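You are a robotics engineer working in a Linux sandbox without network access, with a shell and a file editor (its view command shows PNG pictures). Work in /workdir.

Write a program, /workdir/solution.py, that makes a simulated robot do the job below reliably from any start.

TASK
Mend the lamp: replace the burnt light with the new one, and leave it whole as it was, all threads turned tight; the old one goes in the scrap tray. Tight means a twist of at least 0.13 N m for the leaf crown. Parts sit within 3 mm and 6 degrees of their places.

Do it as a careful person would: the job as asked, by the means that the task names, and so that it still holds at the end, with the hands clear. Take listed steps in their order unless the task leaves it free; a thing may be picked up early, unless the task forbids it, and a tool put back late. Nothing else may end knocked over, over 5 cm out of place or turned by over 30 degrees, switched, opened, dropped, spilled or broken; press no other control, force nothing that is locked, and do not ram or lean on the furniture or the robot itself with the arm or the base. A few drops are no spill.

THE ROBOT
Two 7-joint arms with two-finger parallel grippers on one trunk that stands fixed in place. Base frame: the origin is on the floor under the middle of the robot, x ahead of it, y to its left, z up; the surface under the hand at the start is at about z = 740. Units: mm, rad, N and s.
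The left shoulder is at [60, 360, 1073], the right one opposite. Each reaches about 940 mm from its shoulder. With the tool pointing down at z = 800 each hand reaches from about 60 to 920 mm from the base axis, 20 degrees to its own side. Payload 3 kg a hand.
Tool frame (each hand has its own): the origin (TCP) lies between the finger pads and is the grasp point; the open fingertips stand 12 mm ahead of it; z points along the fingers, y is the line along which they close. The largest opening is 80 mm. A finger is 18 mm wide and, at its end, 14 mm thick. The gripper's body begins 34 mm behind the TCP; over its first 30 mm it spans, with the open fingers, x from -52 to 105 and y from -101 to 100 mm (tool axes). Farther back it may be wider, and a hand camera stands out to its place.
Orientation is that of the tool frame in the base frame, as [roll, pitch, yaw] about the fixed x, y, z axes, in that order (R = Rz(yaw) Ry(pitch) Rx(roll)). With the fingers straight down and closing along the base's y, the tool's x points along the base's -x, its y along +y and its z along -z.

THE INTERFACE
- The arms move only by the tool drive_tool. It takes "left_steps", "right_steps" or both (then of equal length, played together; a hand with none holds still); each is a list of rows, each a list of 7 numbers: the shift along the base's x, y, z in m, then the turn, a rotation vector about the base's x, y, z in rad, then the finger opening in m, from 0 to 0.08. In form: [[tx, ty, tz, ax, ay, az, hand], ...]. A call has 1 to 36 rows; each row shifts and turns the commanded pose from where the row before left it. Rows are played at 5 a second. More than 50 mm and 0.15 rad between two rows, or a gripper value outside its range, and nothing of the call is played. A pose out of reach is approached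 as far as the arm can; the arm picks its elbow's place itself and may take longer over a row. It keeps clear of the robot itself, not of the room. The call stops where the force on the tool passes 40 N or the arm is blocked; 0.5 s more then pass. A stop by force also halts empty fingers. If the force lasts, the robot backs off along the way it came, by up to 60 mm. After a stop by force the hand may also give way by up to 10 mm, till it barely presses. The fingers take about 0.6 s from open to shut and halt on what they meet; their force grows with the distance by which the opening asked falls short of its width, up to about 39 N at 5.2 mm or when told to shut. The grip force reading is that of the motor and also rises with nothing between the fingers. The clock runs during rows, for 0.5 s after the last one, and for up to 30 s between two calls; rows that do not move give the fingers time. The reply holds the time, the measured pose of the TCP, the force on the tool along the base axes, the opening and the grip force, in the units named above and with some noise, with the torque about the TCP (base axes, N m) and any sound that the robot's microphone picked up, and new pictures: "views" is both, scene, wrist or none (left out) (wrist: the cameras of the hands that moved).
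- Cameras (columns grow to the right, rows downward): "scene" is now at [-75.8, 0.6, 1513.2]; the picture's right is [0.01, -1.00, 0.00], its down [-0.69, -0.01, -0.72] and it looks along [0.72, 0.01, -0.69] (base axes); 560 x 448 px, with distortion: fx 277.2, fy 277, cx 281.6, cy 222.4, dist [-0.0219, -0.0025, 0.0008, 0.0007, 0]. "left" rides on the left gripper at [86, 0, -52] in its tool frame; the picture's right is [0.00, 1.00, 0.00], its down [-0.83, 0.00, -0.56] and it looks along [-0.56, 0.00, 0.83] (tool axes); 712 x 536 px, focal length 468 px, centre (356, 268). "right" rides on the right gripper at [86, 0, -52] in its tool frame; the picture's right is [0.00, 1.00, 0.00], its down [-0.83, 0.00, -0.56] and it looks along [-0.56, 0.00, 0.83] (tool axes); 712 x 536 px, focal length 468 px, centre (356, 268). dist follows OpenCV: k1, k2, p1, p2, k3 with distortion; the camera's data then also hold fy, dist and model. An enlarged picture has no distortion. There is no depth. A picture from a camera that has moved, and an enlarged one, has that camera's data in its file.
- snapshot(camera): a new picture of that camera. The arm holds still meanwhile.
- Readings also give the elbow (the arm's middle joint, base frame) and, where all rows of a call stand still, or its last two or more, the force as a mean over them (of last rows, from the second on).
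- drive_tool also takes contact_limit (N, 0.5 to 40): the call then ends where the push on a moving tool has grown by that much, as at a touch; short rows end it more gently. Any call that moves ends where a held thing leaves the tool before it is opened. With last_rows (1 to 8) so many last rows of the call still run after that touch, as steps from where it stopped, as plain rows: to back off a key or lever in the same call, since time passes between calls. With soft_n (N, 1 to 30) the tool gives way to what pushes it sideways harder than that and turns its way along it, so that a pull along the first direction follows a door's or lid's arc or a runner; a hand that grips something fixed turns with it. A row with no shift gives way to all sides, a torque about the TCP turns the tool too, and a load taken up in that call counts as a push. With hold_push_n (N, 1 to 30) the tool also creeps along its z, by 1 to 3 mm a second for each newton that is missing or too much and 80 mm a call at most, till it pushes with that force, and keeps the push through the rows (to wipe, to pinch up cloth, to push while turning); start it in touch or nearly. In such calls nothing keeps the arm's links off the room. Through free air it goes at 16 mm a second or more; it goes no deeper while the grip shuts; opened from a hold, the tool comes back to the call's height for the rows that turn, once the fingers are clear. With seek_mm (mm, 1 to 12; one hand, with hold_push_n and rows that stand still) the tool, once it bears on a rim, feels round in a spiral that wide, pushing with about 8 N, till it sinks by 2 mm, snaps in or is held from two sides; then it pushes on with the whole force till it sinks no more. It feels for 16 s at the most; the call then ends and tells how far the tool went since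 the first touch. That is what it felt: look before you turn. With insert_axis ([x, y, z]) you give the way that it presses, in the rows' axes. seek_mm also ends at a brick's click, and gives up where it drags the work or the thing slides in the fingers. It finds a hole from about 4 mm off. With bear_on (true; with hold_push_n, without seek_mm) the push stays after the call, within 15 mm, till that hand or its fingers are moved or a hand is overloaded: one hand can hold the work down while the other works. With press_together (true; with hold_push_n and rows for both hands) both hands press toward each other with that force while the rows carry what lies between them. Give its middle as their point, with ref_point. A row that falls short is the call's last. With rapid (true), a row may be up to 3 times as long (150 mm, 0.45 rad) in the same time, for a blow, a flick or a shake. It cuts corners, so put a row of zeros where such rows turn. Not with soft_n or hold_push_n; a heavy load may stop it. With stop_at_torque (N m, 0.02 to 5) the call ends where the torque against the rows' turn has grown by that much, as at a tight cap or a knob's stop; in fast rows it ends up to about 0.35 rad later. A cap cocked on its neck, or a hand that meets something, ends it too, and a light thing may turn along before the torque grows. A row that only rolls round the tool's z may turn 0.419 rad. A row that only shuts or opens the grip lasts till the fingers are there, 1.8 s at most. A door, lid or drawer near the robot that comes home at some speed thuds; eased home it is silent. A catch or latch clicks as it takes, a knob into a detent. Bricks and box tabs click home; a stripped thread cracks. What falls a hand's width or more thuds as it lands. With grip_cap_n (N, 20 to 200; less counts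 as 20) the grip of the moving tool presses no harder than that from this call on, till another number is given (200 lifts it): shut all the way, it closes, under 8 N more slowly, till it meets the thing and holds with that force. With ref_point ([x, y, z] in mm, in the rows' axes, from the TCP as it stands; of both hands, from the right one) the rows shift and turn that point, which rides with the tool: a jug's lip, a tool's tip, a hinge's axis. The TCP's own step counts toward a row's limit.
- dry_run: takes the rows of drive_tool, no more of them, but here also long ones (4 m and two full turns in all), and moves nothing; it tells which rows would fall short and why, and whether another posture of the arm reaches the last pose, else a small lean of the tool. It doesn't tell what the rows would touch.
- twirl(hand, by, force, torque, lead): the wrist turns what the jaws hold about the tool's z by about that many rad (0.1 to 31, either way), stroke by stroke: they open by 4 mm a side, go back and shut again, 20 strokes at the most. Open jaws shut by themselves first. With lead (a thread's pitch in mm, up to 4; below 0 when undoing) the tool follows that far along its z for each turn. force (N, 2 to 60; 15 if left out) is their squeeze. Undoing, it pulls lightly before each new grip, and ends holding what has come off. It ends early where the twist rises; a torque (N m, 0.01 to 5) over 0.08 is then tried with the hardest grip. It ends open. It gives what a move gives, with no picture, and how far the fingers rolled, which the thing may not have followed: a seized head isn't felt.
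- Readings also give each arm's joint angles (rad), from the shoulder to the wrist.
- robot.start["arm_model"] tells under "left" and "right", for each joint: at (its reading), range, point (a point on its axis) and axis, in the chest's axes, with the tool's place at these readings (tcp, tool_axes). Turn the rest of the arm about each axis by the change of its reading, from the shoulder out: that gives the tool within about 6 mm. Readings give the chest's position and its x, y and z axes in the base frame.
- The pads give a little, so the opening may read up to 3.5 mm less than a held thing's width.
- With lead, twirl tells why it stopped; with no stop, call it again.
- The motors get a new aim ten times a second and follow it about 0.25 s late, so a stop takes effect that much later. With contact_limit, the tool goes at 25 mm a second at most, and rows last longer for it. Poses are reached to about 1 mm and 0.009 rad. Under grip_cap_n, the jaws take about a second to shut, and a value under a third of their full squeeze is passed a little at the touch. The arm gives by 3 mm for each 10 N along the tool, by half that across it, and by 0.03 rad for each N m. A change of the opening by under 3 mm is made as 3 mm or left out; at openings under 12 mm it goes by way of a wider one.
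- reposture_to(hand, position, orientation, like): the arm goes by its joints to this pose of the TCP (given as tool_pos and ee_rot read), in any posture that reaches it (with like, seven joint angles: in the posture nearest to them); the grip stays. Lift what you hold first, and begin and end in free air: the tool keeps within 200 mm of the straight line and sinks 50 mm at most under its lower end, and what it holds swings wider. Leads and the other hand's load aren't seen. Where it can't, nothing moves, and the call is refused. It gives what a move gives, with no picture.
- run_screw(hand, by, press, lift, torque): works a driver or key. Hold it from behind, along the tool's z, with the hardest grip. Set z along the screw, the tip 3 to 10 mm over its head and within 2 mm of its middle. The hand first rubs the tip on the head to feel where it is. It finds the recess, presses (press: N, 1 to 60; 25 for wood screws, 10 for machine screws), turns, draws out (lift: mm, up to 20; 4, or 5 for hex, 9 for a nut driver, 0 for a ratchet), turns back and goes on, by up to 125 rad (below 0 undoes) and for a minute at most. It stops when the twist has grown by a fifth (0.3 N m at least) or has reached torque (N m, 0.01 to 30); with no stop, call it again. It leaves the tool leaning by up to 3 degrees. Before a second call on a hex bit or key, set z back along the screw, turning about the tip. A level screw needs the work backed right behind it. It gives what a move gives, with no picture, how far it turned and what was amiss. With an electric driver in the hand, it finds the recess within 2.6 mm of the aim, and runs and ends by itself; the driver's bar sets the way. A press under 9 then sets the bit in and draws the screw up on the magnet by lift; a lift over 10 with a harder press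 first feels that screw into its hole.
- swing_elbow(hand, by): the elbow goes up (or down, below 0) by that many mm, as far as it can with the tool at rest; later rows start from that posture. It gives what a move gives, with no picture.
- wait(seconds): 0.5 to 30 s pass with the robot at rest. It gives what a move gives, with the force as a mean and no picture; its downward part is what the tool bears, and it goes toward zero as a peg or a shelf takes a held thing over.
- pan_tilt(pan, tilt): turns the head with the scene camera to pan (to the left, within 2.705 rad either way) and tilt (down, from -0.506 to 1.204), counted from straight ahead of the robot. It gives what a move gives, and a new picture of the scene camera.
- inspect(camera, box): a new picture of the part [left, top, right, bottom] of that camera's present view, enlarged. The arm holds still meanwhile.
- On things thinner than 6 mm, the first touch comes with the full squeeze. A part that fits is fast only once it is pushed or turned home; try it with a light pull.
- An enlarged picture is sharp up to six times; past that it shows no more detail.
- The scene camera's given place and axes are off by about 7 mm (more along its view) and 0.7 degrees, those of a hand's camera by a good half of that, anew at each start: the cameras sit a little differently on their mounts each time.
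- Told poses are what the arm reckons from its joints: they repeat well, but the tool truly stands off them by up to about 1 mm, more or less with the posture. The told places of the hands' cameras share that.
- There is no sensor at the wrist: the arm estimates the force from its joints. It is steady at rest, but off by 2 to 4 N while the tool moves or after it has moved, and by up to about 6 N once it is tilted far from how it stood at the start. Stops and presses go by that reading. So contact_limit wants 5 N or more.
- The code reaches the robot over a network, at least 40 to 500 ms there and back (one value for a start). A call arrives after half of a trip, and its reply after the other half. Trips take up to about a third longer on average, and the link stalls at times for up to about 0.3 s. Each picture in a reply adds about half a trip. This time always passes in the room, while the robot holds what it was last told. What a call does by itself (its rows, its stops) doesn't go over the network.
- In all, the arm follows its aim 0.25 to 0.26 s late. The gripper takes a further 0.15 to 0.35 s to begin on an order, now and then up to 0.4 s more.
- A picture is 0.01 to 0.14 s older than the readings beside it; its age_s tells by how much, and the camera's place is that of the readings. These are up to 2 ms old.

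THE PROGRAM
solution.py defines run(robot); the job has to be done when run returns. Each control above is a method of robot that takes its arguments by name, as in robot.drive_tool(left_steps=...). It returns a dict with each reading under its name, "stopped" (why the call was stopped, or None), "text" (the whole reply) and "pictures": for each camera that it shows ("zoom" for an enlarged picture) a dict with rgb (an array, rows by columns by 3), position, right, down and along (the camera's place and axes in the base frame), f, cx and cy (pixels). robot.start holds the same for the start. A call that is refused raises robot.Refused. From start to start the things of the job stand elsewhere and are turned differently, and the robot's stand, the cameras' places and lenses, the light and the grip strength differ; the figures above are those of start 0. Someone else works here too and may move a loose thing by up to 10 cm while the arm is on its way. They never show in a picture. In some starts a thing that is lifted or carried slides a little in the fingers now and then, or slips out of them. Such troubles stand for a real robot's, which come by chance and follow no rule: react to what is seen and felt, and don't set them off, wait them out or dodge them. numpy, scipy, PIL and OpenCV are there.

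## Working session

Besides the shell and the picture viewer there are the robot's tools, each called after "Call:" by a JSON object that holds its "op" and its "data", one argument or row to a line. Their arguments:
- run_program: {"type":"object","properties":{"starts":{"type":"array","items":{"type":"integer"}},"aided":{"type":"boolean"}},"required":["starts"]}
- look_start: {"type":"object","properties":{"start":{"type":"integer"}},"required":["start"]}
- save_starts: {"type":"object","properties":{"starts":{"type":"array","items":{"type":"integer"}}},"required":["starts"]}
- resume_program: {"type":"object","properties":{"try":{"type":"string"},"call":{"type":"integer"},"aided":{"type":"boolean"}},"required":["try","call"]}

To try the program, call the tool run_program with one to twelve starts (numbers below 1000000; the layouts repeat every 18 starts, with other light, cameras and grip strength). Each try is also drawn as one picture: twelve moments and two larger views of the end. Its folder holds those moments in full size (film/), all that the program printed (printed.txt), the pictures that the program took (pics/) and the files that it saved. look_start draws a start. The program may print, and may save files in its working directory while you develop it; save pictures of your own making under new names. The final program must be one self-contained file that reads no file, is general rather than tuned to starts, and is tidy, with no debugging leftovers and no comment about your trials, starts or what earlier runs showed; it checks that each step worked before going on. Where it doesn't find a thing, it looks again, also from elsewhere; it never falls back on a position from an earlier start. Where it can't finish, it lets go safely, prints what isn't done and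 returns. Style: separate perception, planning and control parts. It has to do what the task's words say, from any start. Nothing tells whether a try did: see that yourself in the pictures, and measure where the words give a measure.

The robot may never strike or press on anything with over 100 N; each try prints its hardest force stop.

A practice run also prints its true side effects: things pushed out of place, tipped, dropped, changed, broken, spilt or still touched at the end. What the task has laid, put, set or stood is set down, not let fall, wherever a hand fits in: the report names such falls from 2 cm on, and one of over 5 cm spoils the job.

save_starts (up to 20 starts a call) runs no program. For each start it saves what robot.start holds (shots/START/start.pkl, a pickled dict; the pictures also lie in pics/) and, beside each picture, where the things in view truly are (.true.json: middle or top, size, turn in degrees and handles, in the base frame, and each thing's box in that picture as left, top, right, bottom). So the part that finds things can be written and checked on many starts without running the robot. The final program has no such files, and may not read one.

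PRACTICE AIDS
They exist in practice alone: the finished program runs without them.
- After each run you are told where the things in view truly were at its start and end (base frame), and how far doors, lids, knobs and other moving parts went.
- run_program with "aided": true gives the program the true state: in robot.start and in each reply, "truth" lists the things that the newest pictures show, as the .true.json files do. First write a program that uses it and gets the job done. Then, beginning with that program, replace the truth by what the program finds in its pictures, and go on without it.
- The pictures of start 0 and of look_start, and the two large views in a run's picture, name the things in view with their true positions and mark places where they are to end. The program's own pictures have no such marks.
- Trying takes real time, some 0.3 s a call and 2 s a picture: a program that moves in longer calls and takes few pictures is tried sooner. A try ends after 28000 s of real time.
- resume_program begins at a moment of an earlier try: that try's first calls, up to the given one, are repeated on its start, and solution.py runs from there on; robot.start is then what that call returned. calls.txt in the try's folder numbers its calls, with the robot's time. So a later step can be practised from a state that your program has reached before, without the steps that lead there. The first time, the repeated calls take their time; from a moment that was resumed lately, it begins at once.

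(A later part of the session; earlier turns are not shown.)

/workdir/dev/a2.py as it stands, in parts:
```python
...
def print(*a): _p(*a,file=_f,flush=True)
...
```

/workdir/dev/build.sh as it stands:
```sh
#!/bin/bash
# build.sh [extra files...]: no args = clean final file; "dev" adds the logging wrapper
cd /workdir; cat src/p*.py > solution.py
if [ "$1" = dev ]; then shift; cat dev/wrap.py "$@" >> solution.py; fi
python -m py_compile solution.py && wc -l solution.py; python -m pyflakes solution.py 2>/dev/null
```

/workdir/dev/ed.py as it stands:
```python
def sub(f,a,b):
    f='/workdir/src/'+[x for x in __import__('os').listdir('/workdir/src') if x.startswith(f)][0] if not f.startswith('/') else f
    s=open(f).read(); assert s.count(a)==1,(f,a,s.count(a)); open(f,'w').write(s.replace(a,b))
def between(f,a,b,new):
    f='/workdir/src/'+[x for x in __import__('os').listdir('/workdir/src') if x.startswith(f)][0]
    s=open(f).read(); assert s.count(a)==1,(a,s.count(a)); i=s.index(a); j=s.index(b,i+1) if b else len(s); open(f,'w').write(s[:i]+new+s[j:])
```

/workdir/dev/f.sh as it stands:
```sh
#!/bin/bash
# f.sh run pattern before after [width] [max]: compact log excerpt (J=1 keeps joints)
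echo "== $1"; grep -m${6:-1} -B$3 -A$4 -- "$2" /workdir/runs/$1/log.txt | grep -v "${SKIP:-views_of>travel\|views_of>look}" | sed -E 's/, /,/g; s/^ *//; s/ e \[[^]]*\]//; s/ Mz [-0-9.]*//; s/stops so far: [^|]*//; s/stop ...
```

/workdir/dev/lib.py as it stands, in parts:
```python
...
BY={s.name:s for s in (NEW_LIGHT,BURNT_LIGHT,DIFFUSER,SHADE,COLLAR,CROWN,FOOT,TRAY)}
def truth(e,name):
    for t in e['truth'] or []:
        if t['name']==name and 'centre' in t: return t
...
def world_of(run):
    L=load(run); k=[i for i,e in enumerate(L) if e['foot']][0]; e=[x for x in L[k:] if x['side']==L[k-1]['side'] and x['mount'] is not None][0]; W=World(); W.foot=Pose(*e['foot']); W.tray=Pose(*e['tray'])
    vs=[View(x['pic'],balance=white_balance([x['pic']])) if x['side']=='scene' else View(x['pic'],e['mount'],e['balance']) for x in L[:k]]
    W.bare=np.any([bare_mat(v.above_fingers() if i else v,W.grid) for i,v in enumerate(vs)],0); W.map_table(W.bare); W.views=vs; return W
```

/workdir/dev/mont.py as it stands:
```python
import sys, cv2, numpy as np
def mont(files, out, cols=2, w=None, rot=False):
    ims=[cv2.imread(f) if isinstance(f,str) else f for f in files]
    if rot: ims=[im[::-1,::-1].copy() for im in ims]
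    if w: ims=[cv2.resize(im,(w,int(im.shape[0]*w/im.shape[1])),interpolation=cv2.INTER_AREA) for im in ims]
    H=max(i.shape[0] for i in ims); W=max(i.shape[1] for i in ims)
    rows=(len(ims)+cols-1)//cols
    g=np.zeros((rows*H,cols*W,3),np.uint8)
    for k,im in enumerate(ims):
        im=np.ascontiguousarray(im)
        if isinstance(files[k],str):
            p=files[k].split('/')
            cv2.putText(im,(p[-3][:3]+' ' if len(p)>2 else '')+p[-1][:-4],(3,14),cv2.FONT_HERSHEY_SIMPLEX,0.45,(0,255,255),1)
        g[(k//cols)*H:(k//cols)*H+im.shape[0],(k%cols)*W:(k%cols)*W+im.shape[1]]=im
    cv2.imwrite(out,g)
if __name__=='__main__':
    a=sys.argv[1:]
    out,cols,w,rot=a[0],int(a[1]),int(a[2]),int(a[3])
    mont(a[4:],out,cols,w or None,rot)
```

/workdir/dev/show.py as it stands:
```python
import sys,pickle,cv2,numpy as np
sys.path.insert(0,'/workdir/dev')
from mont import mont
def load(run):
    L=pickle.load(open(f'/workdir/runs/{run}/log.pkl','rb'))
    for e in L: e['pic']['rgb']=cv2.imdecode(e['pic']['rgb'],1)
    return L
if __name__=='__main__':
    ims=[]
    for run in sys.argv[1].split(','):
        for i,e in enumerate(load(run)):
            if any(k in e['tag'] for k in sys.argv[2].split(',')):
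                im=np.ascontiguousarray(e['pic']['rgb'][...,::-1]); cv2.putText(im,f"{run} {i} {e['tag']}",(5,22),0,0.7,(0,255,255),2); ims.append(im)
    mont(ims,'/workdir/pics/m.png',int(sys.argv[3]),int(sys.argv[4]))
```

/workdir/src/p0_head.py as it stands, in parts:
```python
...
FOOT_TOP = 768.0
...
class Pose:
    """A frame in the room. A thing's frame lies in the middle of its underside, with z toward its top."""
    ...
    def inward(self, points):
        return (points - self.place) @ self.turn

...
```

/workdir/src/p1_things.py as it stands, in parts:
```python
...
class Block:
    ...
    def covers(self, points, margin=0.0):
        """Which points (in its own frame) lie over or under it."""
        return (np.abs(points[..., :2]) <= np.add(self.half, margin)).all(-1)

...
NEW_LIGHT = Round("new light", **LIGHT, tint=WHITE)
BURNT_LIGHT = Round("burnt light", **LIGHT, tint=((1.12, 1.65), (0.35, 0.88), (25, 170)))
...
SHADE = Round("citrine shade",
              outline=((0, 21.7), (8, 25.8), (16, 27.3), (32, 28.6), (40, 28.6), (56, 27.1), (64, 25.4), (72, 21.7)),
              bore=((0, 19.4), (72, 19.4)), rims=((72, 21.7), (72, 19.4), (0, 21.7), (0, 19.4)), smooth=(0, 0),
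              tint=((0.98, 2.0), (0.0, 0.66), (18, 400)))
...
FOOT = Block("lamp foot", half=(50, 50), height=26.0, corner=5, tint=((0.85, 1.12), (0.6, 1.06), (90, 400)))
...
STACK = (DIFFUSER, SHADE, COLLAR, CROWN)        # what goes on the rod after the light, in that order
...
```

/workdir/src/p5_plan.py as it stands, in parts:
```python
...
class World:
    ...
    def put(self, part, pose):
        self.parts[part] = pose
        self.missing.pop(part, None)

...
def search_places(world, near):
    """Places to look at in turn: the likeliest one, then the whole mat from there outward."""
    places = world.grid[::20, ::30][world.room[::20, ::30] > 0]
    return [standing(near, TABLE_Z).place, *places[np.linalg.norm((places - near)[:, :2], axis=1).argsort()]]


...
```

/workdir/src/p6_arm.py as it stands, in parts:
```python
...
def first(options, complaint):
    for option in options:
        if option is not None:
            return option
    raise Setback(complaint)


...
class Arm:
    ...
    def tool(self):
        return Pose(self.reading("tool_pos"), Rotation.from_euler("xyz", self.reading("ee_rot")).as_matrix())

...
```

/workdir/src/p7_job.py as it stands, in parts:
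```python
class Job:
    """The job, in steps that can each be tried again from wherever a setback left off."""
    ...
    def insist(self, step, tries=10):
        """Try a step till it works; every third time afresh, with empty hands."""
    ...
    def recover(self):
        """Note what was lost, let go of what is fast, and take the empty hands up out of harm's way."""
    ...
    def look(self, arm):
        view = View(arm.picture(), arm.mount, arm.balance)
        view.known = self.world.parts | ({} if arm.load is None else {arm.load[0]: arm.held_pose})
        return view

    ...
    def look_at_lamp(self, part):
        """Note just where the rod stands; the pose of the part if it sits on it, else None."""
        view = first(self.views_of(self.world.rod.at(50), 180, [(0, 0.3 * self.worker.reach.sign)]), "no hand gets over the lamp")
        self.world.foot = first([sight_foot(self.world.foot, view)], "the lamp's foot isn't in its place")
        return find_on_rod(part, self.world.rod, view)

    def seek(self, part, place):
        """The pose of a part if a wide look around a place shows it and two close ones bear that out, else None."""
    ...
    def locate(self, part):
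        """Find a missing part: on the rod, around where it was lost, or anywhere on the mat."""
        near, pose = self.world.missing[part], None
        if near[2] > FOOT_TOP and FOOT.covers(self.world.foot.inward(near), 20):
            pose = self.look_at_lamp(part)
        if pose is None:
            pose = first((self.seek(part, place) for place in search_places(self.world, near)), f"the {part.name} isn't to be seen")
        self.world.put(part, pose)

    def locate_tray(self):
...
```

```bash
cd /workdir/dev && python - <<'EOF'
from ed import *
sub('p7','''        """Find a missing part: on the rod, around where it was lost, or anywhere on the mat."""
        near, pose = self.world.missing[part], None
        if near[2] > FOOT_TOP and FOOT.covers(self.world.foot.inward(near), 20):
            pose = self.look_at_lamp(part)
        if pose is None:
            pose = first((self.seek(part, place) for place in search_places(self.world, near)), f"the {part.name} isn't to be seen")
        self.world.put(part, pose)
''','''        """Find a missing part, on the mat or on the rod, beginning where it was lost."""
        world, near = self.world, self.world.missing[part]
        looks = [partial(self.seek, place=place) for place in search_places(world, near)]
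        if near[2] > FOOT_TOP:
            looks.insert(0 if FOOT.covers(world.foot.inward(near), 20) else len(looks), self.look_at_lamp)
        world.put(part, first((look(part) for look in looks), f"the {part.name} isn't to be seen"))
''')
EOF
cd .. && dev/f.sh 050_start317 "there is no room" 8 6 170 1; dev/build.sh dev dev/shade.py
```

```text
== 050_start317
#206 384 l unthread>feel [784.7,11.9,888.0] -1.55 0.719 F [-0.9,0.5,1.6] g 26.7 
#207 PIC 34 scrap>lift>unthread>look_in_hand>look
SEE pose_in_hand burnt light [784.7,9.6,871.1] tilt 0.3  ERR [-0.2,0.5] z 871.0 tilt 0 ag [0.69] 0.5s
SEE sight_foot lamp foot [785.0,9.6,740.0] tilt 0.0  ERR [-0.0,0.6] z 740.0 tilt 0 ag [] 0.1s
#209 394 l travel>go [629.9,32.3,888.2] 0.97 -0.0 F [0.6,-0.6,1.8] g 26.7 
#210 399 l travel>go [795.7,-123.0,800.9] -0.57 0.721 F [1.0,1.8,0.6] g 26.7 
#211 PIC 35 scrap>carry>look_in_hand>look
SEE pose_in_hand burnt light [797.4,-124.5,784.3] tilt 0.4  ERR [0.4,0.6] z 784.0 tilt 0 ag [0.83] 0.4s
PRINT setback: there is no room to set the burnt light down
#212 401 l scrap>lift [795.6,-123.2,800.8] -0.57 0.721 F [1.0,1.7,0.6] g 26.7 
#213 402 l carry>lift [795.4,-123.0,802.0] -0.57 0.721 F [0.0,0.9,-0.1] g 26.7 
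#215 406 l travel>go [560.3,-169.9,795.8] -0.82 0.717 F [0.7,1.9,1.1] g 26.7 
#216 PIC 36 scrap>park>carry>look_in_hand>look
SEE pose_in_hand burnt light [561.8,-171.6,778.8] tilt 0.6  ERR [-0.1,0.4] z 779.0 tilt 0 ag [0.84] 0.5s
#218 408 l travel>go [559.8,-170.2,770.8] -0.82 0.728 F [1.0,0.3,1.1] g 26.7 
2131 solution.py
```

Call:
{"op": "run_program", "data": {
  "starts": [320,322,323,324,325,326,327],
  "aided": true
}}

```text
start 320: the program ran to its end; ended at 869 s after 470 calls; force stops 0; side effects: none; picture: runs/051_start320/film.png
truly, at the start (base frame, mm): citrine shade middle [785.0, 60.0, 804.0], turned -90.0 degrees; brass collar middle [785.0, 60.0, 842.0], turned -90.0 degrees; new light middle [659.0, -77.0, 748.0], turned 96.0 degrees; leaf crown middle [785.0, 60.0, 871.0], turned -90.0 degrees; scrap tray top [775.0, -190.0, 744.0], turned -90.0 degrees; marble lamp foot middle [785.0, 60.0, 800.0], turned -90.0 degrees
truly, at the end (base frame, mm): citrine shade middle [785.0, 61.0, 804.0], turned -21.0 degrees; brass collar middle [785.0, 60.0, 842.0], turned -94.0 degrees; leaf crown middle [785.0, 60.0, 871.0], turned 14.0 degrees; burnt light middle [776.0, -190.0, 752.0], turned -13.0 degrees; scrap tray top [775.0, -190.0, 744.0], turned -90.0 degrees
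drop: 211 DROP citrine shade; 227 TILT 0 true 0; 538 citrine shade isn't where it was; 553 TILT 0 true 0; 581 DROP citrine shade; 862 done: the lamp is mended; END tilt 0

start 322: the program ran to its end; ended at 717 s after 410 calls; force stops 0; side effects: none; picture: runs/051_start322/film.png
truly, at the start (base frame, mm): citrine shade middle [785.0, 160.0, 804.0], turned -90.0 degrees; brass collar middle [785.0, 160.0, 842.0], turned -90.0 degrees; new light middle [664.0, 30.0, 748.0], turned -27.0 degrees; leaf crown middle [785.0, 160.0, 871.0], turned -90.0 degrees; scrap tray top [775.0, -90.0, 744.0], turned -90.0 degrees
truly, at the end (base frame, mm): citrine shade middle [785.0, 159.0, 804.0], turned -111.0 degrees; brass collar middle [785.0, 159.0, 842.0], turned -90.0 degrees; leaf crown middle [785.0, 160.0, 871.0], turned 20.0 degrees; burnt light middle [775.0, -90.0, 752.0], turned -26.0 degrees; scrap tray top [775.0, -90.0, 744.0], turned -90.0 degrees
flip: 210 TILT 180 true 0; 383 frosted diffuser isn't where it was; 711 done: the lamp is mended; END tilt 180

start 323: the program ran to its end; ended at 687 s after 402 calls; force stops 0; side effects: none; picture: runs/051_start323/film.png
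truly, at the start (base frame, mm): citrine shade middle [685.0, 110.0, 804.0], turned -90.0 degrees; brass collar middle [685.0, 110.0, 842.0], turned -90.0 degrees; new light middle [667.0, -126.0, 748.0], turned -78.0 degrees; leaf crown middle [685.0, 110.0, 871.0], turned -90.0 degrees; scrap tray top [750.0, -18.0, 744.0], turned -11.0 degrees; marble lamp foot middle [685.0, 110.0, 800.0], turned -90.0 degrees
truly, at the end (base frame, mm): citrine shade middle [685.0, 109.0, 804.0], turned -92.0 degrees; brass collar middle [685.0, 109.0, 842.0], turned -90.0 degrees; leaf crown middle [685.0, 110.0, 871.0], turned 18.0 degrees; burnt light middle [752.0, -19.0, 752.0], turned 3.0 degrees; scrap tray top [751.0, -19.0, 744.0], turned -11.0 degrees
drop: 187 DROP citrine shade; 200 TILT 0 true 0; 435 DROP citrine shade; 453 TILT 0 true 0; 682 done: the lamp is mended; END tilt 0

start 324: the program ran to its end; ended at 849 s after 430 calls; force stops 0; side effects: none; picture: runs/051_start324/film.png
truly, at the start (base frame, mm): citrine shade middle [735.0, 210.0, 804.0], turned -90.0 degrees; brass collar middle [735.0, 210.0, 842.0], turned -90.0 degrees; new light middle [622.0, 158.0, 748.0], turned 0.0 degrees; leaf crown middle [735.0, 210.0, 871.0], turned -90.0 degrees; scrap tray top [725.0, -40.0, 744.0], turned -90.0 degrees; scrap tray middle [725.0, -40.0, 751.0], turned -90.0 degrees; marble lamp foot middle [735.0, 210.0, 800.0], turned -90.0 degrees
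truly, at the end (base frame, mm): citrine shade middle [736.0, 210.0, 804.0], turned 103.0 degrees; brass collar middle [736.0, 210.0, 842.0], turned -89.0 degrees; leaf crown middle [735.0, 210.0, 871.0], turned 23.0 degrees; burnt light middle [726.0, -40.0, 752.0], turned -28.0 degrees; scrap tray top [725.0, -40.0, 744.0], turned -90.0 degrees
drop: 221 DROP citrine shade; 235 TILT 0 true 0; 523 DROP citrine shade; 535 TILT 90 true 90; 843 done: the lamp is mended; END tilt 0

start 325: the program ran to its end; ended at 672 s after 412 calls; force stops 0; side effects: none; picture: runs/051_start325/film.png
truly, at the start (base frame, mm): citrine shade middle [635.0, 10.0, 804.0], turned -90.0 degrees; brass collar middle [635.0, 10.0, 842.0], turned -90.0 degrees; new light middle [669.0, -133.0, 748.0], turned 95.0 degrees; leaf crown middle [635.0, 10.0, 871.0], turned -90.0 degrees; scrap tray top [625.0, -240.0, 744.0], turned -90.0 degrees; scrap tray middle [625.0, -240.0, 751.0], turned -90.0 degrees; marble lamp foot middle [635.0, 10.0, 800.0], turned -90.0 degrees
truly, at the end (base frame, mm): citrine shade middle [635.0, 10.0, 804.0], turned 94.0 degrees; brass collar middle [635.0, 10.0, 842.0], turned -89.0 degrees; leaf crown middle [635.0, 10.0, 871.0], turned 21.0 degrees; burnt light middle [625.0, -233.0, 752.0], turned -76.0 degrees; scrap tray top [625.0, -241.0, 744.0], turned -90.0 degrees
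flip: 195 TILT 180 true 0; 436 citrine shade has slid too far in the fingers; 666 done: the lamp is mended; END tilt 180

start 326: the program ran to its end; ended at 794 s after 429 calls; force stops 0; side effects: none; picture: runs/051_start326/film.png
truly, at the start (base frame, mm): citrine shade middle [685.0, 110.0, 804.0], turned -90.0 degrees; brass collar middle [685.0, 110.0, 842.0], turned -90.0 degrees; new light middle [752.0, -86.0, 748.0], turned 58.0 degrees; leaf crown middle [685.0, 110.0, 871.0], turned -90.0 degrees; scrap tray top [644.0, -128.0, 744.0], turned 126.0 degrees; scrap tray middle [644.0, -128.0, 751.0], turned 126.0 degrees; marble lamp foot middle [685.0, 110.0, 800.0], turned -90.0 degrees
truly, at the end (base frame, mm): citrine shade middle [685.0, 111.0, 804.0], turned 123.0 degrees; brass collar middle [685.0, 110.0, 842.0], turned -89.0 degrees; leaf crown middle [685.0, 110.0, 871.0], turned 24.0 degrees; burnt light middle [643.0, -128.0, 752.0], turned 7.0 degrees; scrap tray top [645.0, -129.0, 744.0], turned 126.0 degrees
flip: 234 TILT 180 true 0; 603 leaf crown isn't where it was; 788 done: the lamp is mended; END tilt 180

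start 327: the program ran to its end; ended at 1201 s after 737 calls; force stops 0; side effects: pine shade on the floor; picture: runs/051_start327/film.png
truly, at the start (base frame, mm): citrine shade middle [785.0, 10.0, 804.0], turned -90.0 degrees; brass collar middle [785.0, 10.0, 842.0], turned -90.0 degrees; new light middle [649.0, -52.0, 748.0], turned 151.0 degrees; leaf crown middle [785.0, 10.0, 871.0], turned -90.0 degrees; scrap tray top [761.0, -230.0, 744.0], turned -56.0 degrees; scrap tray middle [761.0, -230.0, 751.0], turned -56.0 degrees; marble lamp foot middle [785.0, 10.0, 800.0], turned -90.0 degrees
truly, at the end (base frame, mm): frosted diffuser middle [786.0, 9.0, 798.0], turned -90.0 degrees; citrine shade middle [410.0, 320.0, 28.0], turned -145.0 degrees; brass collar middle [754.0, 188.0, 747.0], turned -78.0 degrees; new light middle [649.0, -52.0, 748.0], turned 151.0 degrees; leaf crown middle [658.0, 115.0, 762.0], turned 154.0 degrees; scrap tray top [761.0, -230.0, 744.0], turned -56.0 degrees
drop: 231 DROP citrine shade; 351 citrine shade isn't to be seen; 463 citrine shade isn't to be seen; 1190 not done: take off the citrine shade; take off the frosted d; END tilt 90
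```

```bash
cd /workdir; SKIP=zzz dev/f.sh 051_start327 "DROP" 3 6 150 1; SKIP=zzz dev/f.sh 050_start320 "DROP" 3 1 150 1; cat > dev/mk_r320.py <<'EOF'
from lib import *
L=load('051_start327'); k=[i for i,e in enumerate(L) if 'seek' in e['tag'] and 'citrine shade' not in e['parts']][0]
print([(L[i]['call'],truth(L[i],'citrine shade') and truth(L[i],'citrine shade')['centre']) for i in range(k-1,k+4)])
run='050_start320'; L=load(run); W=world_of(run); e=[e for e in L if 'seek' in e['tag'] and 'citrine shade' not in e['parts']][0]
import zlib
st=zlib.compress(pickle.dumps(dict(room=W.room,strangers=W.strangers,**{k:e[k] for k in('mount','balance','parts','foot','tray')})))
open('dev/r320.py','w').write(f'''

def _run(robot):
    import zlib
    S=_pickle.loads(zlib.decompress({st!r})); BY={{s.name:s for s in (NEW_LIGHT,BURNT_LIGHT,*STACK)}}
    robot.start["pictures"]={{"left":None,"right":robot.snapshot(camera="right")["pictures"]["right"]}}
    job=Job(robot); w=job.world; a=job.worker; a.opening=0; a.mount,a.balance=S["mount"],S["balance"]
    w.room,w.strangers,w.foot,w.tray=S["room"],S["strangers"],Pose(*S["foot"]),Pose(*S["tray"]); w.parts={{BY[k]:Pose(*p) for k,p in S["parts"].items()}}
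    job.fast={{BURNT_LIGHT}}; a.lost=(SHADE,a.tool.place); job.recover()
    job.insist(partial(job.take_off,SHADE),4); _bi.print("END",_TR["citrine shade"])
''')
EOF
cd dev && python mk_r320.py && cd .. && dev/build.sh dev dev/r320.py
```

```text
== 051_start327
SEE sight_foot lamp foot [786.1,9.3,740.0] tilt 0.0  ERR [0.1,0.3] z 740.0 tilt 0 ag [] 0.1s
#125 229 l travel>go [650.9,99.9,930.5] -0.41 0.045 F [-0.4,0.8,2.1] g 62.9 heard: thud
#126 231 l travel>go [651.1,100.1,930.3] -0.41 0.043 F [-0.2,0.8,2.0] g 0.0 heard: thud
PRINT setback: the DROP citrine shade
#128 234 l travel>go [555.7,141.7,968.2] -0.42 0.623 F [2.5,-0.8,1.9] g 0.0 
#129 PIC 21 locate>seek>views_of>look
SEE find_part citrine shade None ag [] 0.1s
#131 237 l travel>go [638.1,66.7,967.1] -0.47 0.625 F [0.1,0.9,3.3] g 0.0 
#132 PIC 22 locate>seek>views_of>look
SEE find_part citrine shade None ag [] 0.1s
== 050_start320
SEE sight_foot lamp foot [785.4,59.1,740.0] tilt 0.0  ERR [0.4,-0.9] z 740.0 tilt 0 ag [] 0.1s
#123 213 l travel>go [781.0,142.1,896.8] -0.29 0.304 F [0.5,1.0,-1.7] g 0.0 row 3: the held thing left the toolQ [-0.044,0.745,0.398,1.585,-0.456,0.58
#124 214 l travel>go [780.9,141.7,896.6] -0.29 0.302 F [0.8,1.0,-1.5] g 0.0 
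PRINT setback: the DROP citrine shade
#125 215 l recover>set_opening [780.9,141.7,896.6] -0.29 0.302 F [0.8,1.1,-1.5] g 30.0 
[(123, [785.0, 9.0, 907.0]), (129, [410.0, 320.0, 28.0]), (132, [410.0, 320.0, 28.0]), (135, [410.0, 320.0, 28.0]), (138, [410.0, 320.0, 28.0])]
2109 solution.py
```

Call:
{"op": "resume_program", "data": {
  "try": "050_start320",
  "call": 124,
  "aided": true
}}

```text
start 320: the program ran to its end; ended at 474 s after 149 calls; force stops 0; side effects: none; picture: runs/052_start320/film.png
truly, at the start (base frame, mm): citrine shade middle [785.0, 60.0, 804.0], turned -90.0 degrees; brass collar middle [785.0, 60.0, 842.0], turned -90.0 degrees; new light middle [659.0, -77.0, 748.0], turned 96.0 degrees; leaf crown middle [785.0, 60.0, 871.0], turned -90.0 degrees; scrap tray top [775.0, -190.0, 744.0], turned -90.0 degrees; marble lamp foot middle [785.0, 60.0, 800.0], turned -90.0 degrees
truly, at the end (base frame, mm): frosted diffuser middle [785.0, 59.0, 798.0], turned -123.0 degrees; citrine shade middle [779.0, 260.0, 776.0], turned -135.0 degrees; brass collar middle [611.0, 68.0, 747.0], turned -101.0 degrees; new light middle [659.0, -77.0, 748.0], turned 96.0 degrees; leaf crown middle [682.0, 189.0, 762.0], turned 154.0 degrees; scrap tray top [775.0, -190.0, 744.0], turned -90.0 degrees; marble lamp foot middle [785.0, 60.0, 800.0], turned -90.0 degrees; pineapple lamp leaflet middle [1008.0, 72.0, 873.0], turned -93.0 degrees
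434 citrine shade took something along; END {'name': 'citrine shade', 'centre': [779.0, 260.0, 776.0], 'size': [56.0, 54.0, 72.0], 'yaw': -135.0, 'tilt': 0, 'foot_top_z': [740.0, 812.0]}
```

```bash
cd /workdir && dev/build.sh; dev/f.sh 052_start320 "SEE find_on_rod citrine" 0 26 140 1
```

```text
2032 solution.py
== 052_start320
SEE find_on_rod citrine shade [783.2,58.7,820.7] tilt 26.2  ERR [-0.9,-0.1] z 803.0 tilt 26 ag [0.84] 4.1s
#99 396 l close_in>set_opening [734.9,135.4,906.4] -0.32 0.621 F [1.4,1.9,-0.4] g 75.5 
#101 398 l travel>go [808.0,57.2,927.3] -0.05 0.204 F [1.0,1.1,-0.9] g 75.5 
#102 PIC 29 take_off>pick>close_in>look
SEE find_again citrine shade [784.9,59.4,819.9] tilt 25.3  ERR [0.3,0.3] z 803.0 tilt 26 ag [0.59] 0.1s
#103 400 l pick>close_in [809.7,58.0,927.0] -0.05 0.204 F [0.9,0.8,0.2] g 75.5 
#104 402 l close_in>feel [809.9,58.0,876.8] -0.05 0.204 F [0.6,1.8,0.9] g 75.5 
#105 404 l grasp>set_opening [810.2,58.0,876.9] -0.05 0.206 F [1.1,1.5,1.2] g 54.0 
#106 PIC 30 take_off>pick>look_in_hand>look
SEE pose_in_hand citrine shade [784.8,59.9,819.9] tilt 25.3  ERR [0.2,0.0] z 803.0 tilt 26 ag [0.64] 0.9s
#107 409 l lift>unthread [783.5,59.5,895.2] -0.05 0.647 F [1.2,-0.3,-1.1] g 53.6 
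#108 411 l unthread>feel [784.1,59.1,935.1] -0.05 0.648 F [0.8,3.1,-2.2] g 53.6 
#109 PIC 31 take_off>park>carry>lift>unthread>look_in_hand>look
SEE pose_in_hand citrine shade [785.7,59.7,873.2] tilt 0.9  ERR [1.2,-0.6] z 871.0 tilt 0 ag [0.6] 1.0s
SEE sight_foot lamp foot [784.4,59.1,740.0] tilt 0.0  ERR [-0.6,-0.9] z 740.0 tilt 0 ag [] 0.1s
#110 416 l unthread>feel [784.0,59.4,894.0] -0.05 0.647 F [0.4,2.1,-0.1] g 53.6 
#111 417 l lift>unthread [784.2,58.2,895.3] -0.05 0.632 F [1.5,0.7,-0.9] g 53.6 
#112 419 l unthread>feel [783.9,58.7,934.2] -0.05 0.632 F [0.8,0.9,-2.8] g 53.6 
#113 PIC 32 take_off>park>carry>lift>unthread>look_in_hand>look
SEE pose_in_hand citrine shade [784.3,59.3,871.3] tilt 0.8  ERR [-0.4,0.0] z 871.0 tilt 1 ag [0.72] 0.9s
SEE sight_foot lamp foot [784.3,58.9,740.0] tilt 0.0  ERR [-0.7,-1.1] z 740.0 tilt 0 ag [] 0.1s
#114 423 l unthread>feel [784.0,59.0,894.6] -0.05 0.634 F [1.3,2.3,-0.7] g 53.6 
#115 424 l release>ease [783.9,59.0,894.7] -0.05 0.634 F [1.4,2.2,-0.7] g 53.6 
#116 426 l release>set_opening [784.0,59.0,895.2] -0.05 0.634 F [1.3,0.9,1.0] g 74.7 
#117 428 l unthread>feel [783.9,58.8,915.5] -0.05 0.632 F [0.9,0.3,-0.5] g 74.7 
#119 430 l travel>go [734.4,134.9,905.9] -0.32 0.621 F [1.6,1.6,0.9] g 74.7 
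```

```bash
cd /workdir; ls; cat dev/build.sh; dev/build.sh; wc -l solution.py; awk 'length>132' solution.py | head; ls runs | tail -5; python -c "import ast;ast.parse(open('/workdir/solution.py').read())"; tail -40 solution.py
```

```text
__pycache__
backup
dev
pics
runs
shots
solution.py
src
start0
#!/bin/bash
# build.sh [extra files...]: no args = clean final file; "dev" adds the logging wrapper
cd /workdir; cat src/p*.py > solution.py
if [ "$1" = dev ]; then shift; cat dev/wrap.py "$@" >> solution.py; fi
python -m py_compile solution.py && wc -l solution.py; python -m pyflakes solution.py 2>/dev/null
2032 solution.py
2032 solution.py
051_start324
051_start325
051_start326
051_start327
052_start320
        """Start the crown on its thread with the grip that brought it, then turn it on till it is tight twice in a row."""
        arm, world = self.worker, self.world
        if CROWN in self.fast or world.seated(CROWN):
            self.close_in(arm, CROWN, on_crown(arm.reach, world.rod, world.parts[CROWN], STROKE))
        else:
            self.thread(CROWN)
        self.fast.add(CROWN)
        if arm.holds(CROWN):
            arm.screw(world.rod, -STROKE)
            self.release(arm)
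        stops = []
        while stops[-2:] != [True, True]:
            if len(stops) == 14:
                self.fast.remove(CROWN)
                world.lose(CROWN)
                raise Setback("the leaf crown doesn't get tight")
            start = on_crown(arm.reach, world.rod, world.parts[CROWN], STROKE - 0.4)
            height = np.clip(arm.tool.place[2], start[2] - THREAD_LENGTH, start[2])
            arm.move(posture_at((*start[:2], height), arm.posture[3], 0))
            arm.screw(world.rod, start[3] - arm.posture[3])
            stops.append(arm.tighten())
        self.check_seat(CROWN)
        if stops.count(False) < 5 and world.parts[CROWN].place[2] > CROWN.seat + 2.5:
            self.unscrew()
            raise Setback("the leaf crown didn't run down its thread")


def run(robot):
    job = Job(robot)
    steps = job.steps()
    try:
        while steps:
            job.insist(steps[0][1])
            steps.pop(0)
    except Setback:
        print("not done:", "; ".join(name for name, _ in steps))
    else:
        print("done: the lamp is mended")
    finally:
        job.withdraw()
```

Call:
{"op": "run_program", "data": {
  "starts": [328,329,330,331,332,333,334,335,336,337,338,339],
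  "aided": false
}}

```text
start 328: the program ran to its end; ended at 705 s after 402 calls; force stops 0; side effects: none; picture: runs/053_start328/film.png
truly, at the start (base frame, mm): citrine shade middle [785.0, 160.0, 804.0], turned -90.0 degrees; brass collar middle [785.0, 160.0, 842.0], turned -90.0 degrees; new light middle [645.0, 48.0, 748.0], turned 108.0 degrees; leaf crown middle [785.0, 160.0, 871.0], turned -90.0 degrees; scrap tray top [775.0, -90.0, 744.0], turned -90.0 degrees; scrap tray middle [775.0, -90.0, 751.0], turned -90.0 degrees; marble lamp foot middle [785.0, 160.0, 800.0], turned -90.0 degrees
truly, at the end (base frame, mm): citrine shade middle [786.0, 159.0, 804.0], turned -89.0 degrees; brass collar middle [785.0, 159.0, 842.0], turned -92.0 degrees; leaf crown middle [785.0, 160.0, 871.0], turned 21.0 degrees; burnt light middle [775.0, -91.0, 752.0], turned -27.0 degrees; scrap tray top [775.0, -91.0, 744.0], turned -90.0 degrees
setback: the brass collar slipped out of the hand
done: the lamp is mended

start 329: the program ran to its end; ended at 726 s after 396 calls; force stops 0; side effects: none; picture: runs/053_start329/film.png
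truly, at the start (base frame, mm): citrine shade middle [735.0, 110.0, 804.0], turned -90.0 degrees; brass collar middle [735.0, 110.0, 842.0], turned -90.0 degrees; new light middle [754.0, -18.0, 748.0], turned 24.0 degrees; leaf crown middle [735.0, 110.0, 871.0], turned -90.0 degrees; scrap tray top [725.0, -140.0, 744.0], turned -90.0 degrees; marble lamp foot middle [735.0, 110.0, 800.0], turned -90.0 degrees; scrap tray middle [725.0, -140.0, 751.0], turned -90.0 degrees
truly, at the end (base frame, mm): citrine shade middle [735.0, 110.0, 804.0], turned -91.0 degrees; brass collar middle [735.0, 109.0, 842.0], turned -95.0 degrees; leaf crown middle [735.0, 110.0, 871.0], turned -106.0 degrees; burnt light middle [726.0, -140.0, 752.0], turned 15.0 degrees; scrap tray top [725.0, -140.0, 744.0], turned -90.0 degrees
setback: the leaf crown slipped out of the hand
done: the lamp is mended

start 330: the program ran to its end; ended at 810 s after 386 calls; force stops 0; side effects: none; picture: runs/053_start330/film.png
truly, at the start (base frame, mm): citrine shade middle [635.0, 160.0, 804.0], turned -90.0 degrees; brass collar middle [635.0, 160.0, 842.0], turned -90.0 degrees; new light middle [523.0, 114.0, 748.0], turned 66.0 degrees; leaf crown middle [635.0, 160.0, 871.0], turned -90.0 degrees; scrap tray top [519.0, -16.0, 744.0], turned -107.0 degrees; marble lamp foot middle [635.0, 160.0, 800.0], turned -90.0 degrees; scrap tray middle [519.0, -16.0, 751.0], turned -107.0 degrees
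truly, at the end (base frame, mm): citrine shade middle [635.0, 161.0, 804.0], turned -69.0 degrees; brass collar middle [635.0, 160.0, 842.0], turned -90.0 degrees; leaf crown middle [635.0, 160.0, 871.0], turned 17.0 degrees; burnt light middle [519.0, -17.0, 752.0], turned 5.0 degrees; scrap tray top [519.0, -16.0, 744.0], turned -107.0 degrees
setback: the citrine shade isn't where it was
done: the lamp is mended

start 331: the program ran to its end; ended at 603 s after 361 calls; force stops 0; side effects: none; picture: runs/053_start331/film.png
truly, at the start (base frame, mm): citrine shade middle [685.0, 10.0, 804.0], turned -90.0 degrees; brass collar middle [685.0, 10.0, 842.0], turned -90.0 degrees; new light middle [596.0, 124.0, 748.0], turned -78.0 degrees; leaf crown middle [685.0, 10.0, 871.0], turned -90.0 degrees; scrap tray top [675.0, -240.0, 744.0], turned -90.0 degrees; scrap tray middle [675.0, -240.0, 751.0], turned -90.0 degrees; marble lamp foot middle [685.0, 10.0, 800.0], turned -90.0 degrees
truly, at the end (base frame, mm): citrine shade middle [684.0, 10.0, 804.0], turned -90.0 degrees; brass collar middle [685.0, 11.0, 842.0], turned -90.0 degrees; leaf crown middle [685.0, 10.0, 871.0], turned 19.0 degrees; burnt light middle [676.0, -239.0, 752.0], turned 10.0 degrees; scrap tray top [675.0, -240.0, 744.0], turned -90.0 degrees
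done: the lamp is mended

start 332: the program ran to its end; ended at 933 s after 443 calls; force stops 0; side effects: none; picture: runs/053_start332/film.png
truly, at the start (base frame, mm): citrine shade middle [635.0, 160.0, 804.0], turned -90.0 degrees; brass collar middle [635.0, 160.0, 842.0], turned -90.0 degrees; new light middle [675.0, 40.0, 748.0], turned -130.0 degrees; leaf crown middle [635.0, 160.0, 871.0], turned -90.0 degrees; scrap tray top [598.0, -68.0, 744.0], turned 178.0 degrees; marble lamp foot middle [635.0, 160.0, 800.0], turned -90.0 degrees; scrap tray middle [598.0, -68.0, 751.0], turned 178.0 degrees
truly, at the end (base frame, mm): citrine shade middle [635.0, 160.0, 804.0], turned -92.0 degrees; brass collar middle [636.0, 160.0, 842.0], turned -94.0 degrees; leaf crown middle [635.0, 160.0, 871.0], turned 18.0 degrees; burnt light middle [599.0, -68.0, 752.0], turned 91.0 degrees; scrap tray top [598.0, -68.0, 744.0], turned 178.0 degrees
setback: the citrine shade slipped out of the hand
setback: the frosted diffuser slipped out of the hand
setback: the fingers didn't shut on the frosted diffuser
done: the lamp is mended

start 333: the program ran to its end; ended at 685 s after 378 calls; force stops 0; side effects: none; picture: runs/053_start333/film.png
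truly, at the start (base frame, mm): citrine shade middle [735.0, 110.0, 804.0], turned -90.0 degrees; brass collar middle [735.0, 110.0, 842.0], turned -90.0 degrees; new light middle [821.0, 6.0, 748.0], turned -62.0 degrees; leaf crown middle [735.0, 110.0, 871.0], turned -90.0 degrees; scrap tray top [704.0, -53.0, 744.0], turned -88.0 degrees; scrap tray middle [704.0, -53.0, 751.0], turned -88.0 degrees; marble lamp foot middle [735.0, 110.0, 800.0], turned -90.0 degrees
truly, at the end (base frame, mm): citrine shade middle [735.0, 109.0, 804.0], turned -91.0 degrees; brass collar middle [734.0, 110.0, 842.0], turned -92.0 degrees; leaf crown middle [735.0, 110.0, 871.0], turned 14.0 degrees; burnt light middle [703.0, -54.0, 752.0], turned -22.0 degrees; scrap tray top [704.0, -53.0, 744.0], turned -88.0 degrees
setback: the new light isn't where it was
done: the lamp is mended

start 334: the program ran to its end; ended at 628 s after 357 calls; force stops 0; side effects: none; picture: runs/053_start334/film.png
truly, at the start (base frame, mm): citrine shade middle [785.0, 160.0, 804.0], turned -90.0 degrees; brass collar middle [785.0, 160.0, 842.0], turned -90.0 degrees; new light middle [835.0, 42.0, 748.0], turned -44.0 degrees; leaf crown middle [785.0, 160.0, 871.0], turned -90.0 degrees; scrap tray top [676.0, -25.0, 744.0], turned -130.0 degrees; scrap tray middle [676.0, -25.0, 751.0], turned -130.0 degrees
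truly, at the end (base frame, mm): citrine shade middle [785.0, 161.0, 804.0], turned -92.0 degrees; brass collar middle [785.0, 160.0, 842.0], turned -93.0 degrees; leaf crown middle [785.0, 160.0, 871.0], turned 21.0 degrees; burnt light middle [676.0, -25.0, 752.0], turned -18.0 degrees; scrap tray top [676.0, -26.0, 744.0], turned -130.0 degrees
done: the lamp is mended

start 335: the program ran to its end; ended at 661 s after 353 calls; force stops 0; side effects: none; picture: runs/053_start335/film.png
truly, at the start (base frame, mm): citrine shade middle [785.0, 10.0, 804.0], turned -90.0 degrees; brass collar middle [785.0, 10.0, 842.0], turned -90.0 degrees; new light middle [654.0, -220.0, 748.0], turned -146.0 degrees; leaf crown middle [785.0, 10.0, 871.0], turned -90.0 degrees; scrap tray top [807.0, -127.0, 744.0], turned -109.0 degrees; marble lamp foot middle [785.0, 10.0, 800.0], turned -90.0 degrees
truly, at the end (base frame, mm): citrine shade middle [785.0, 10.0, 804.0], turned -91.0 degrees; brass collar middle [785.0, 11.0, 842.0], turned -91.0 degrees; leaf crown middle [785.0, 10.0, 871.0], turned 19.0 degrees; burnt light middle [797.0, -123.0, 752.0], turned -22.0 degrees; scrap tray top [807.0, -127.0, 744.0], turned -109.0 degrees
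done: the lamp is mended

start 336: the program ran to its end; ended at 624 s after 369 calls; force stops 0; side effects: none; picture: runs/053_start336/film.png
truly, at the start (base frame, mm): citrine shade middle [735.0, 60.0, 804.0], turned -90.0 degrees; brass collar middle [735.0, 60.0, 842.0], turned -90.0 degrees; new light middle [714.0, -68.0, 748.0], turned -120.0 degrees; leaf crown middle [735.0, 60.0, 871.0], turned -90.0 degrees; scrap tray top [669.0, -157.0, 744.0], turned -1.0 degrees; scrap tray middle [669.0, -157.0, 751.0], turned -1.0 degrees; marble lamp foot middle [735.0, 60.0, 800.0], turned -90.0 degrees
truly, at the end (base frame, mm): citrine shade middle [735.0, 60.0, 804.0], turned -89.0 degrees; brass collar middle [735.0, 60.0, 842.0], turned -89.0 degrees; leaf crown middle [735.0, 60.0, 871.0], turned 14.0 degrees; burnt light middle [670.0, -157.0, 752.0], turned -26.0 degrees; scrap tray top [669.0, -158.0, 744.0], turned -1.0 degrees
done: the lamp is mended

start 337: the program ran to its end; ended at 845 s after 393 calls; force stops 0; side effects: none; picture: runs/053_start337/film.png
truly, at the start (base frame, mm): citrine shade middle [635.0, 160.0, 804.0], turned -90.0 degrees; brass collar middle [635.0, 160.0, 842.0], turned -90.0 degrees; new light middle [687.0, 60.0, 748.0], turned 112.0 degrees; leaf crown middle [635.0, 160.0, 871.0], turned -90.0 degrees; scrap tray top [508.0, 22.0, 744.0], turned 142.0 degrees; scrap tray middle [508.0, 22.0, 751.0], turned 142.0 degrees; marble lamp foot middle [635.0, 160.0, 800.0], turned -90.0 degrees
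truly, at the end (base frame, mm): frosted diffuser middle [634.0, 159.0, 798.0], turned -93.0 degrees; citrine shade middle [724.0, 132.0, 768.0], turned -6.0 degrees; brass collar middle [682.0, 332.0, 747.0], turned -74.0 degrees; leaf crown middle [562.0, 308.0, 762.0], turned 161.0 degrees; burnt light middle [508.0, 21.0, 752.0], turned 55.0 degrees; scrap tray top [508.0, 22.0, 744.0], turned 142.0 degrees
setback: the citrine shade slipped out of the hand
setback: the citrine shade slipped out of the hand
setback: no hand gets at the citrine shade
setback: no hand gets at the citrine shade
setback: no hand gets at the citrine shade
setback: no hand gets at the citrine shade
setback: no hand gets at the citrine shade
setback: no hand gets at the citrine shade
setback: no hand gets at the citrine shade
setback: no hand gets at the citrine shade
not done: put on the citrine shade; put on the brass collar; screw the leaf crown tight; see that the burnt light is still in the tray

start 338: the program ran to its end; ended at 703 s after 393 calls; force stops 0; side effects: none; picture: runs/053_start338/film.png
truly, at the start (base frame, mm): citrine shade middle [785.0, 60.0, 804.0], turned -90.0 degrees; brass collar middle [785.0, 60.0, 842.0], turned -90.0 degrees; new light middle [659.0, -77.0, 748.0], turned 96.0 degrees; leaf crown middle [785.0, 60.0, 871.0], turned -90.0 degrees; scrap tray top [775.0, -190.0, 744.0], turned -90.0 degrees; scrap tray middle [775.0, -190.0, 751.0], turned -90.0 degrees; marble lamp foot middle [785.0, 60.0, 800.0], turned -90.0 degrees
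truly, at the end (base frame, mm): citrine shade middle [785.0, 59.0, 804.0], turned -92.0 degrees; brass collar middle [785.0, 60.0, 842.0], turned -94.0 degrees; leaf crown middle [785.0, 60.0, 871.0], turned 13.0 degrees; burnt light middle [774.0, -190.0, 752.0], turned -10.0 degrees; scrap tray top [775.0, -190.0, 744.0], turned -90.0 degrees
done: the lamp is mended

start 339: the program ran to its end; ended at 621 s after 367 calls; force stops 0; side effects: none; picture: runs/053_start339/film.png
truly, at the start (base frame, mm): citrine shade middle [785.0, 160.0, 804.0], turned -90.0 degrees; brass collar middle [785.0, 160.0, 842.0], turned -90.0 degrees; new light middle [656.0, 30.0, 748.0], turned 108.0 degrees; leaf crown middle [785.0, 160.0, 871.0], turned -90.0 degrees; scrap tray top [824.0, -50.0, 744.0], turned 124.0 degrees; marble lamp foot middle [785.0, 160.0, 800.0], turned -90.0 degrees
truly, at the end (base frame, mm): citrine shade middle [784.0, 159.0, 804.0], turned -91.0 degrees; brass collar middle [785.0, 160.0, 842.0], turned -92.0 degrees; leaf crown middle [785.0, 160.0, 871.0], turned 21.0 degrees; burnt light middle [823.0, -50.0, 752.0], turned -14.0 degrees; scrap tray top [824.0, -50.0, 744.0], turned 124.0 degrees
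done: the lamp is mended
```

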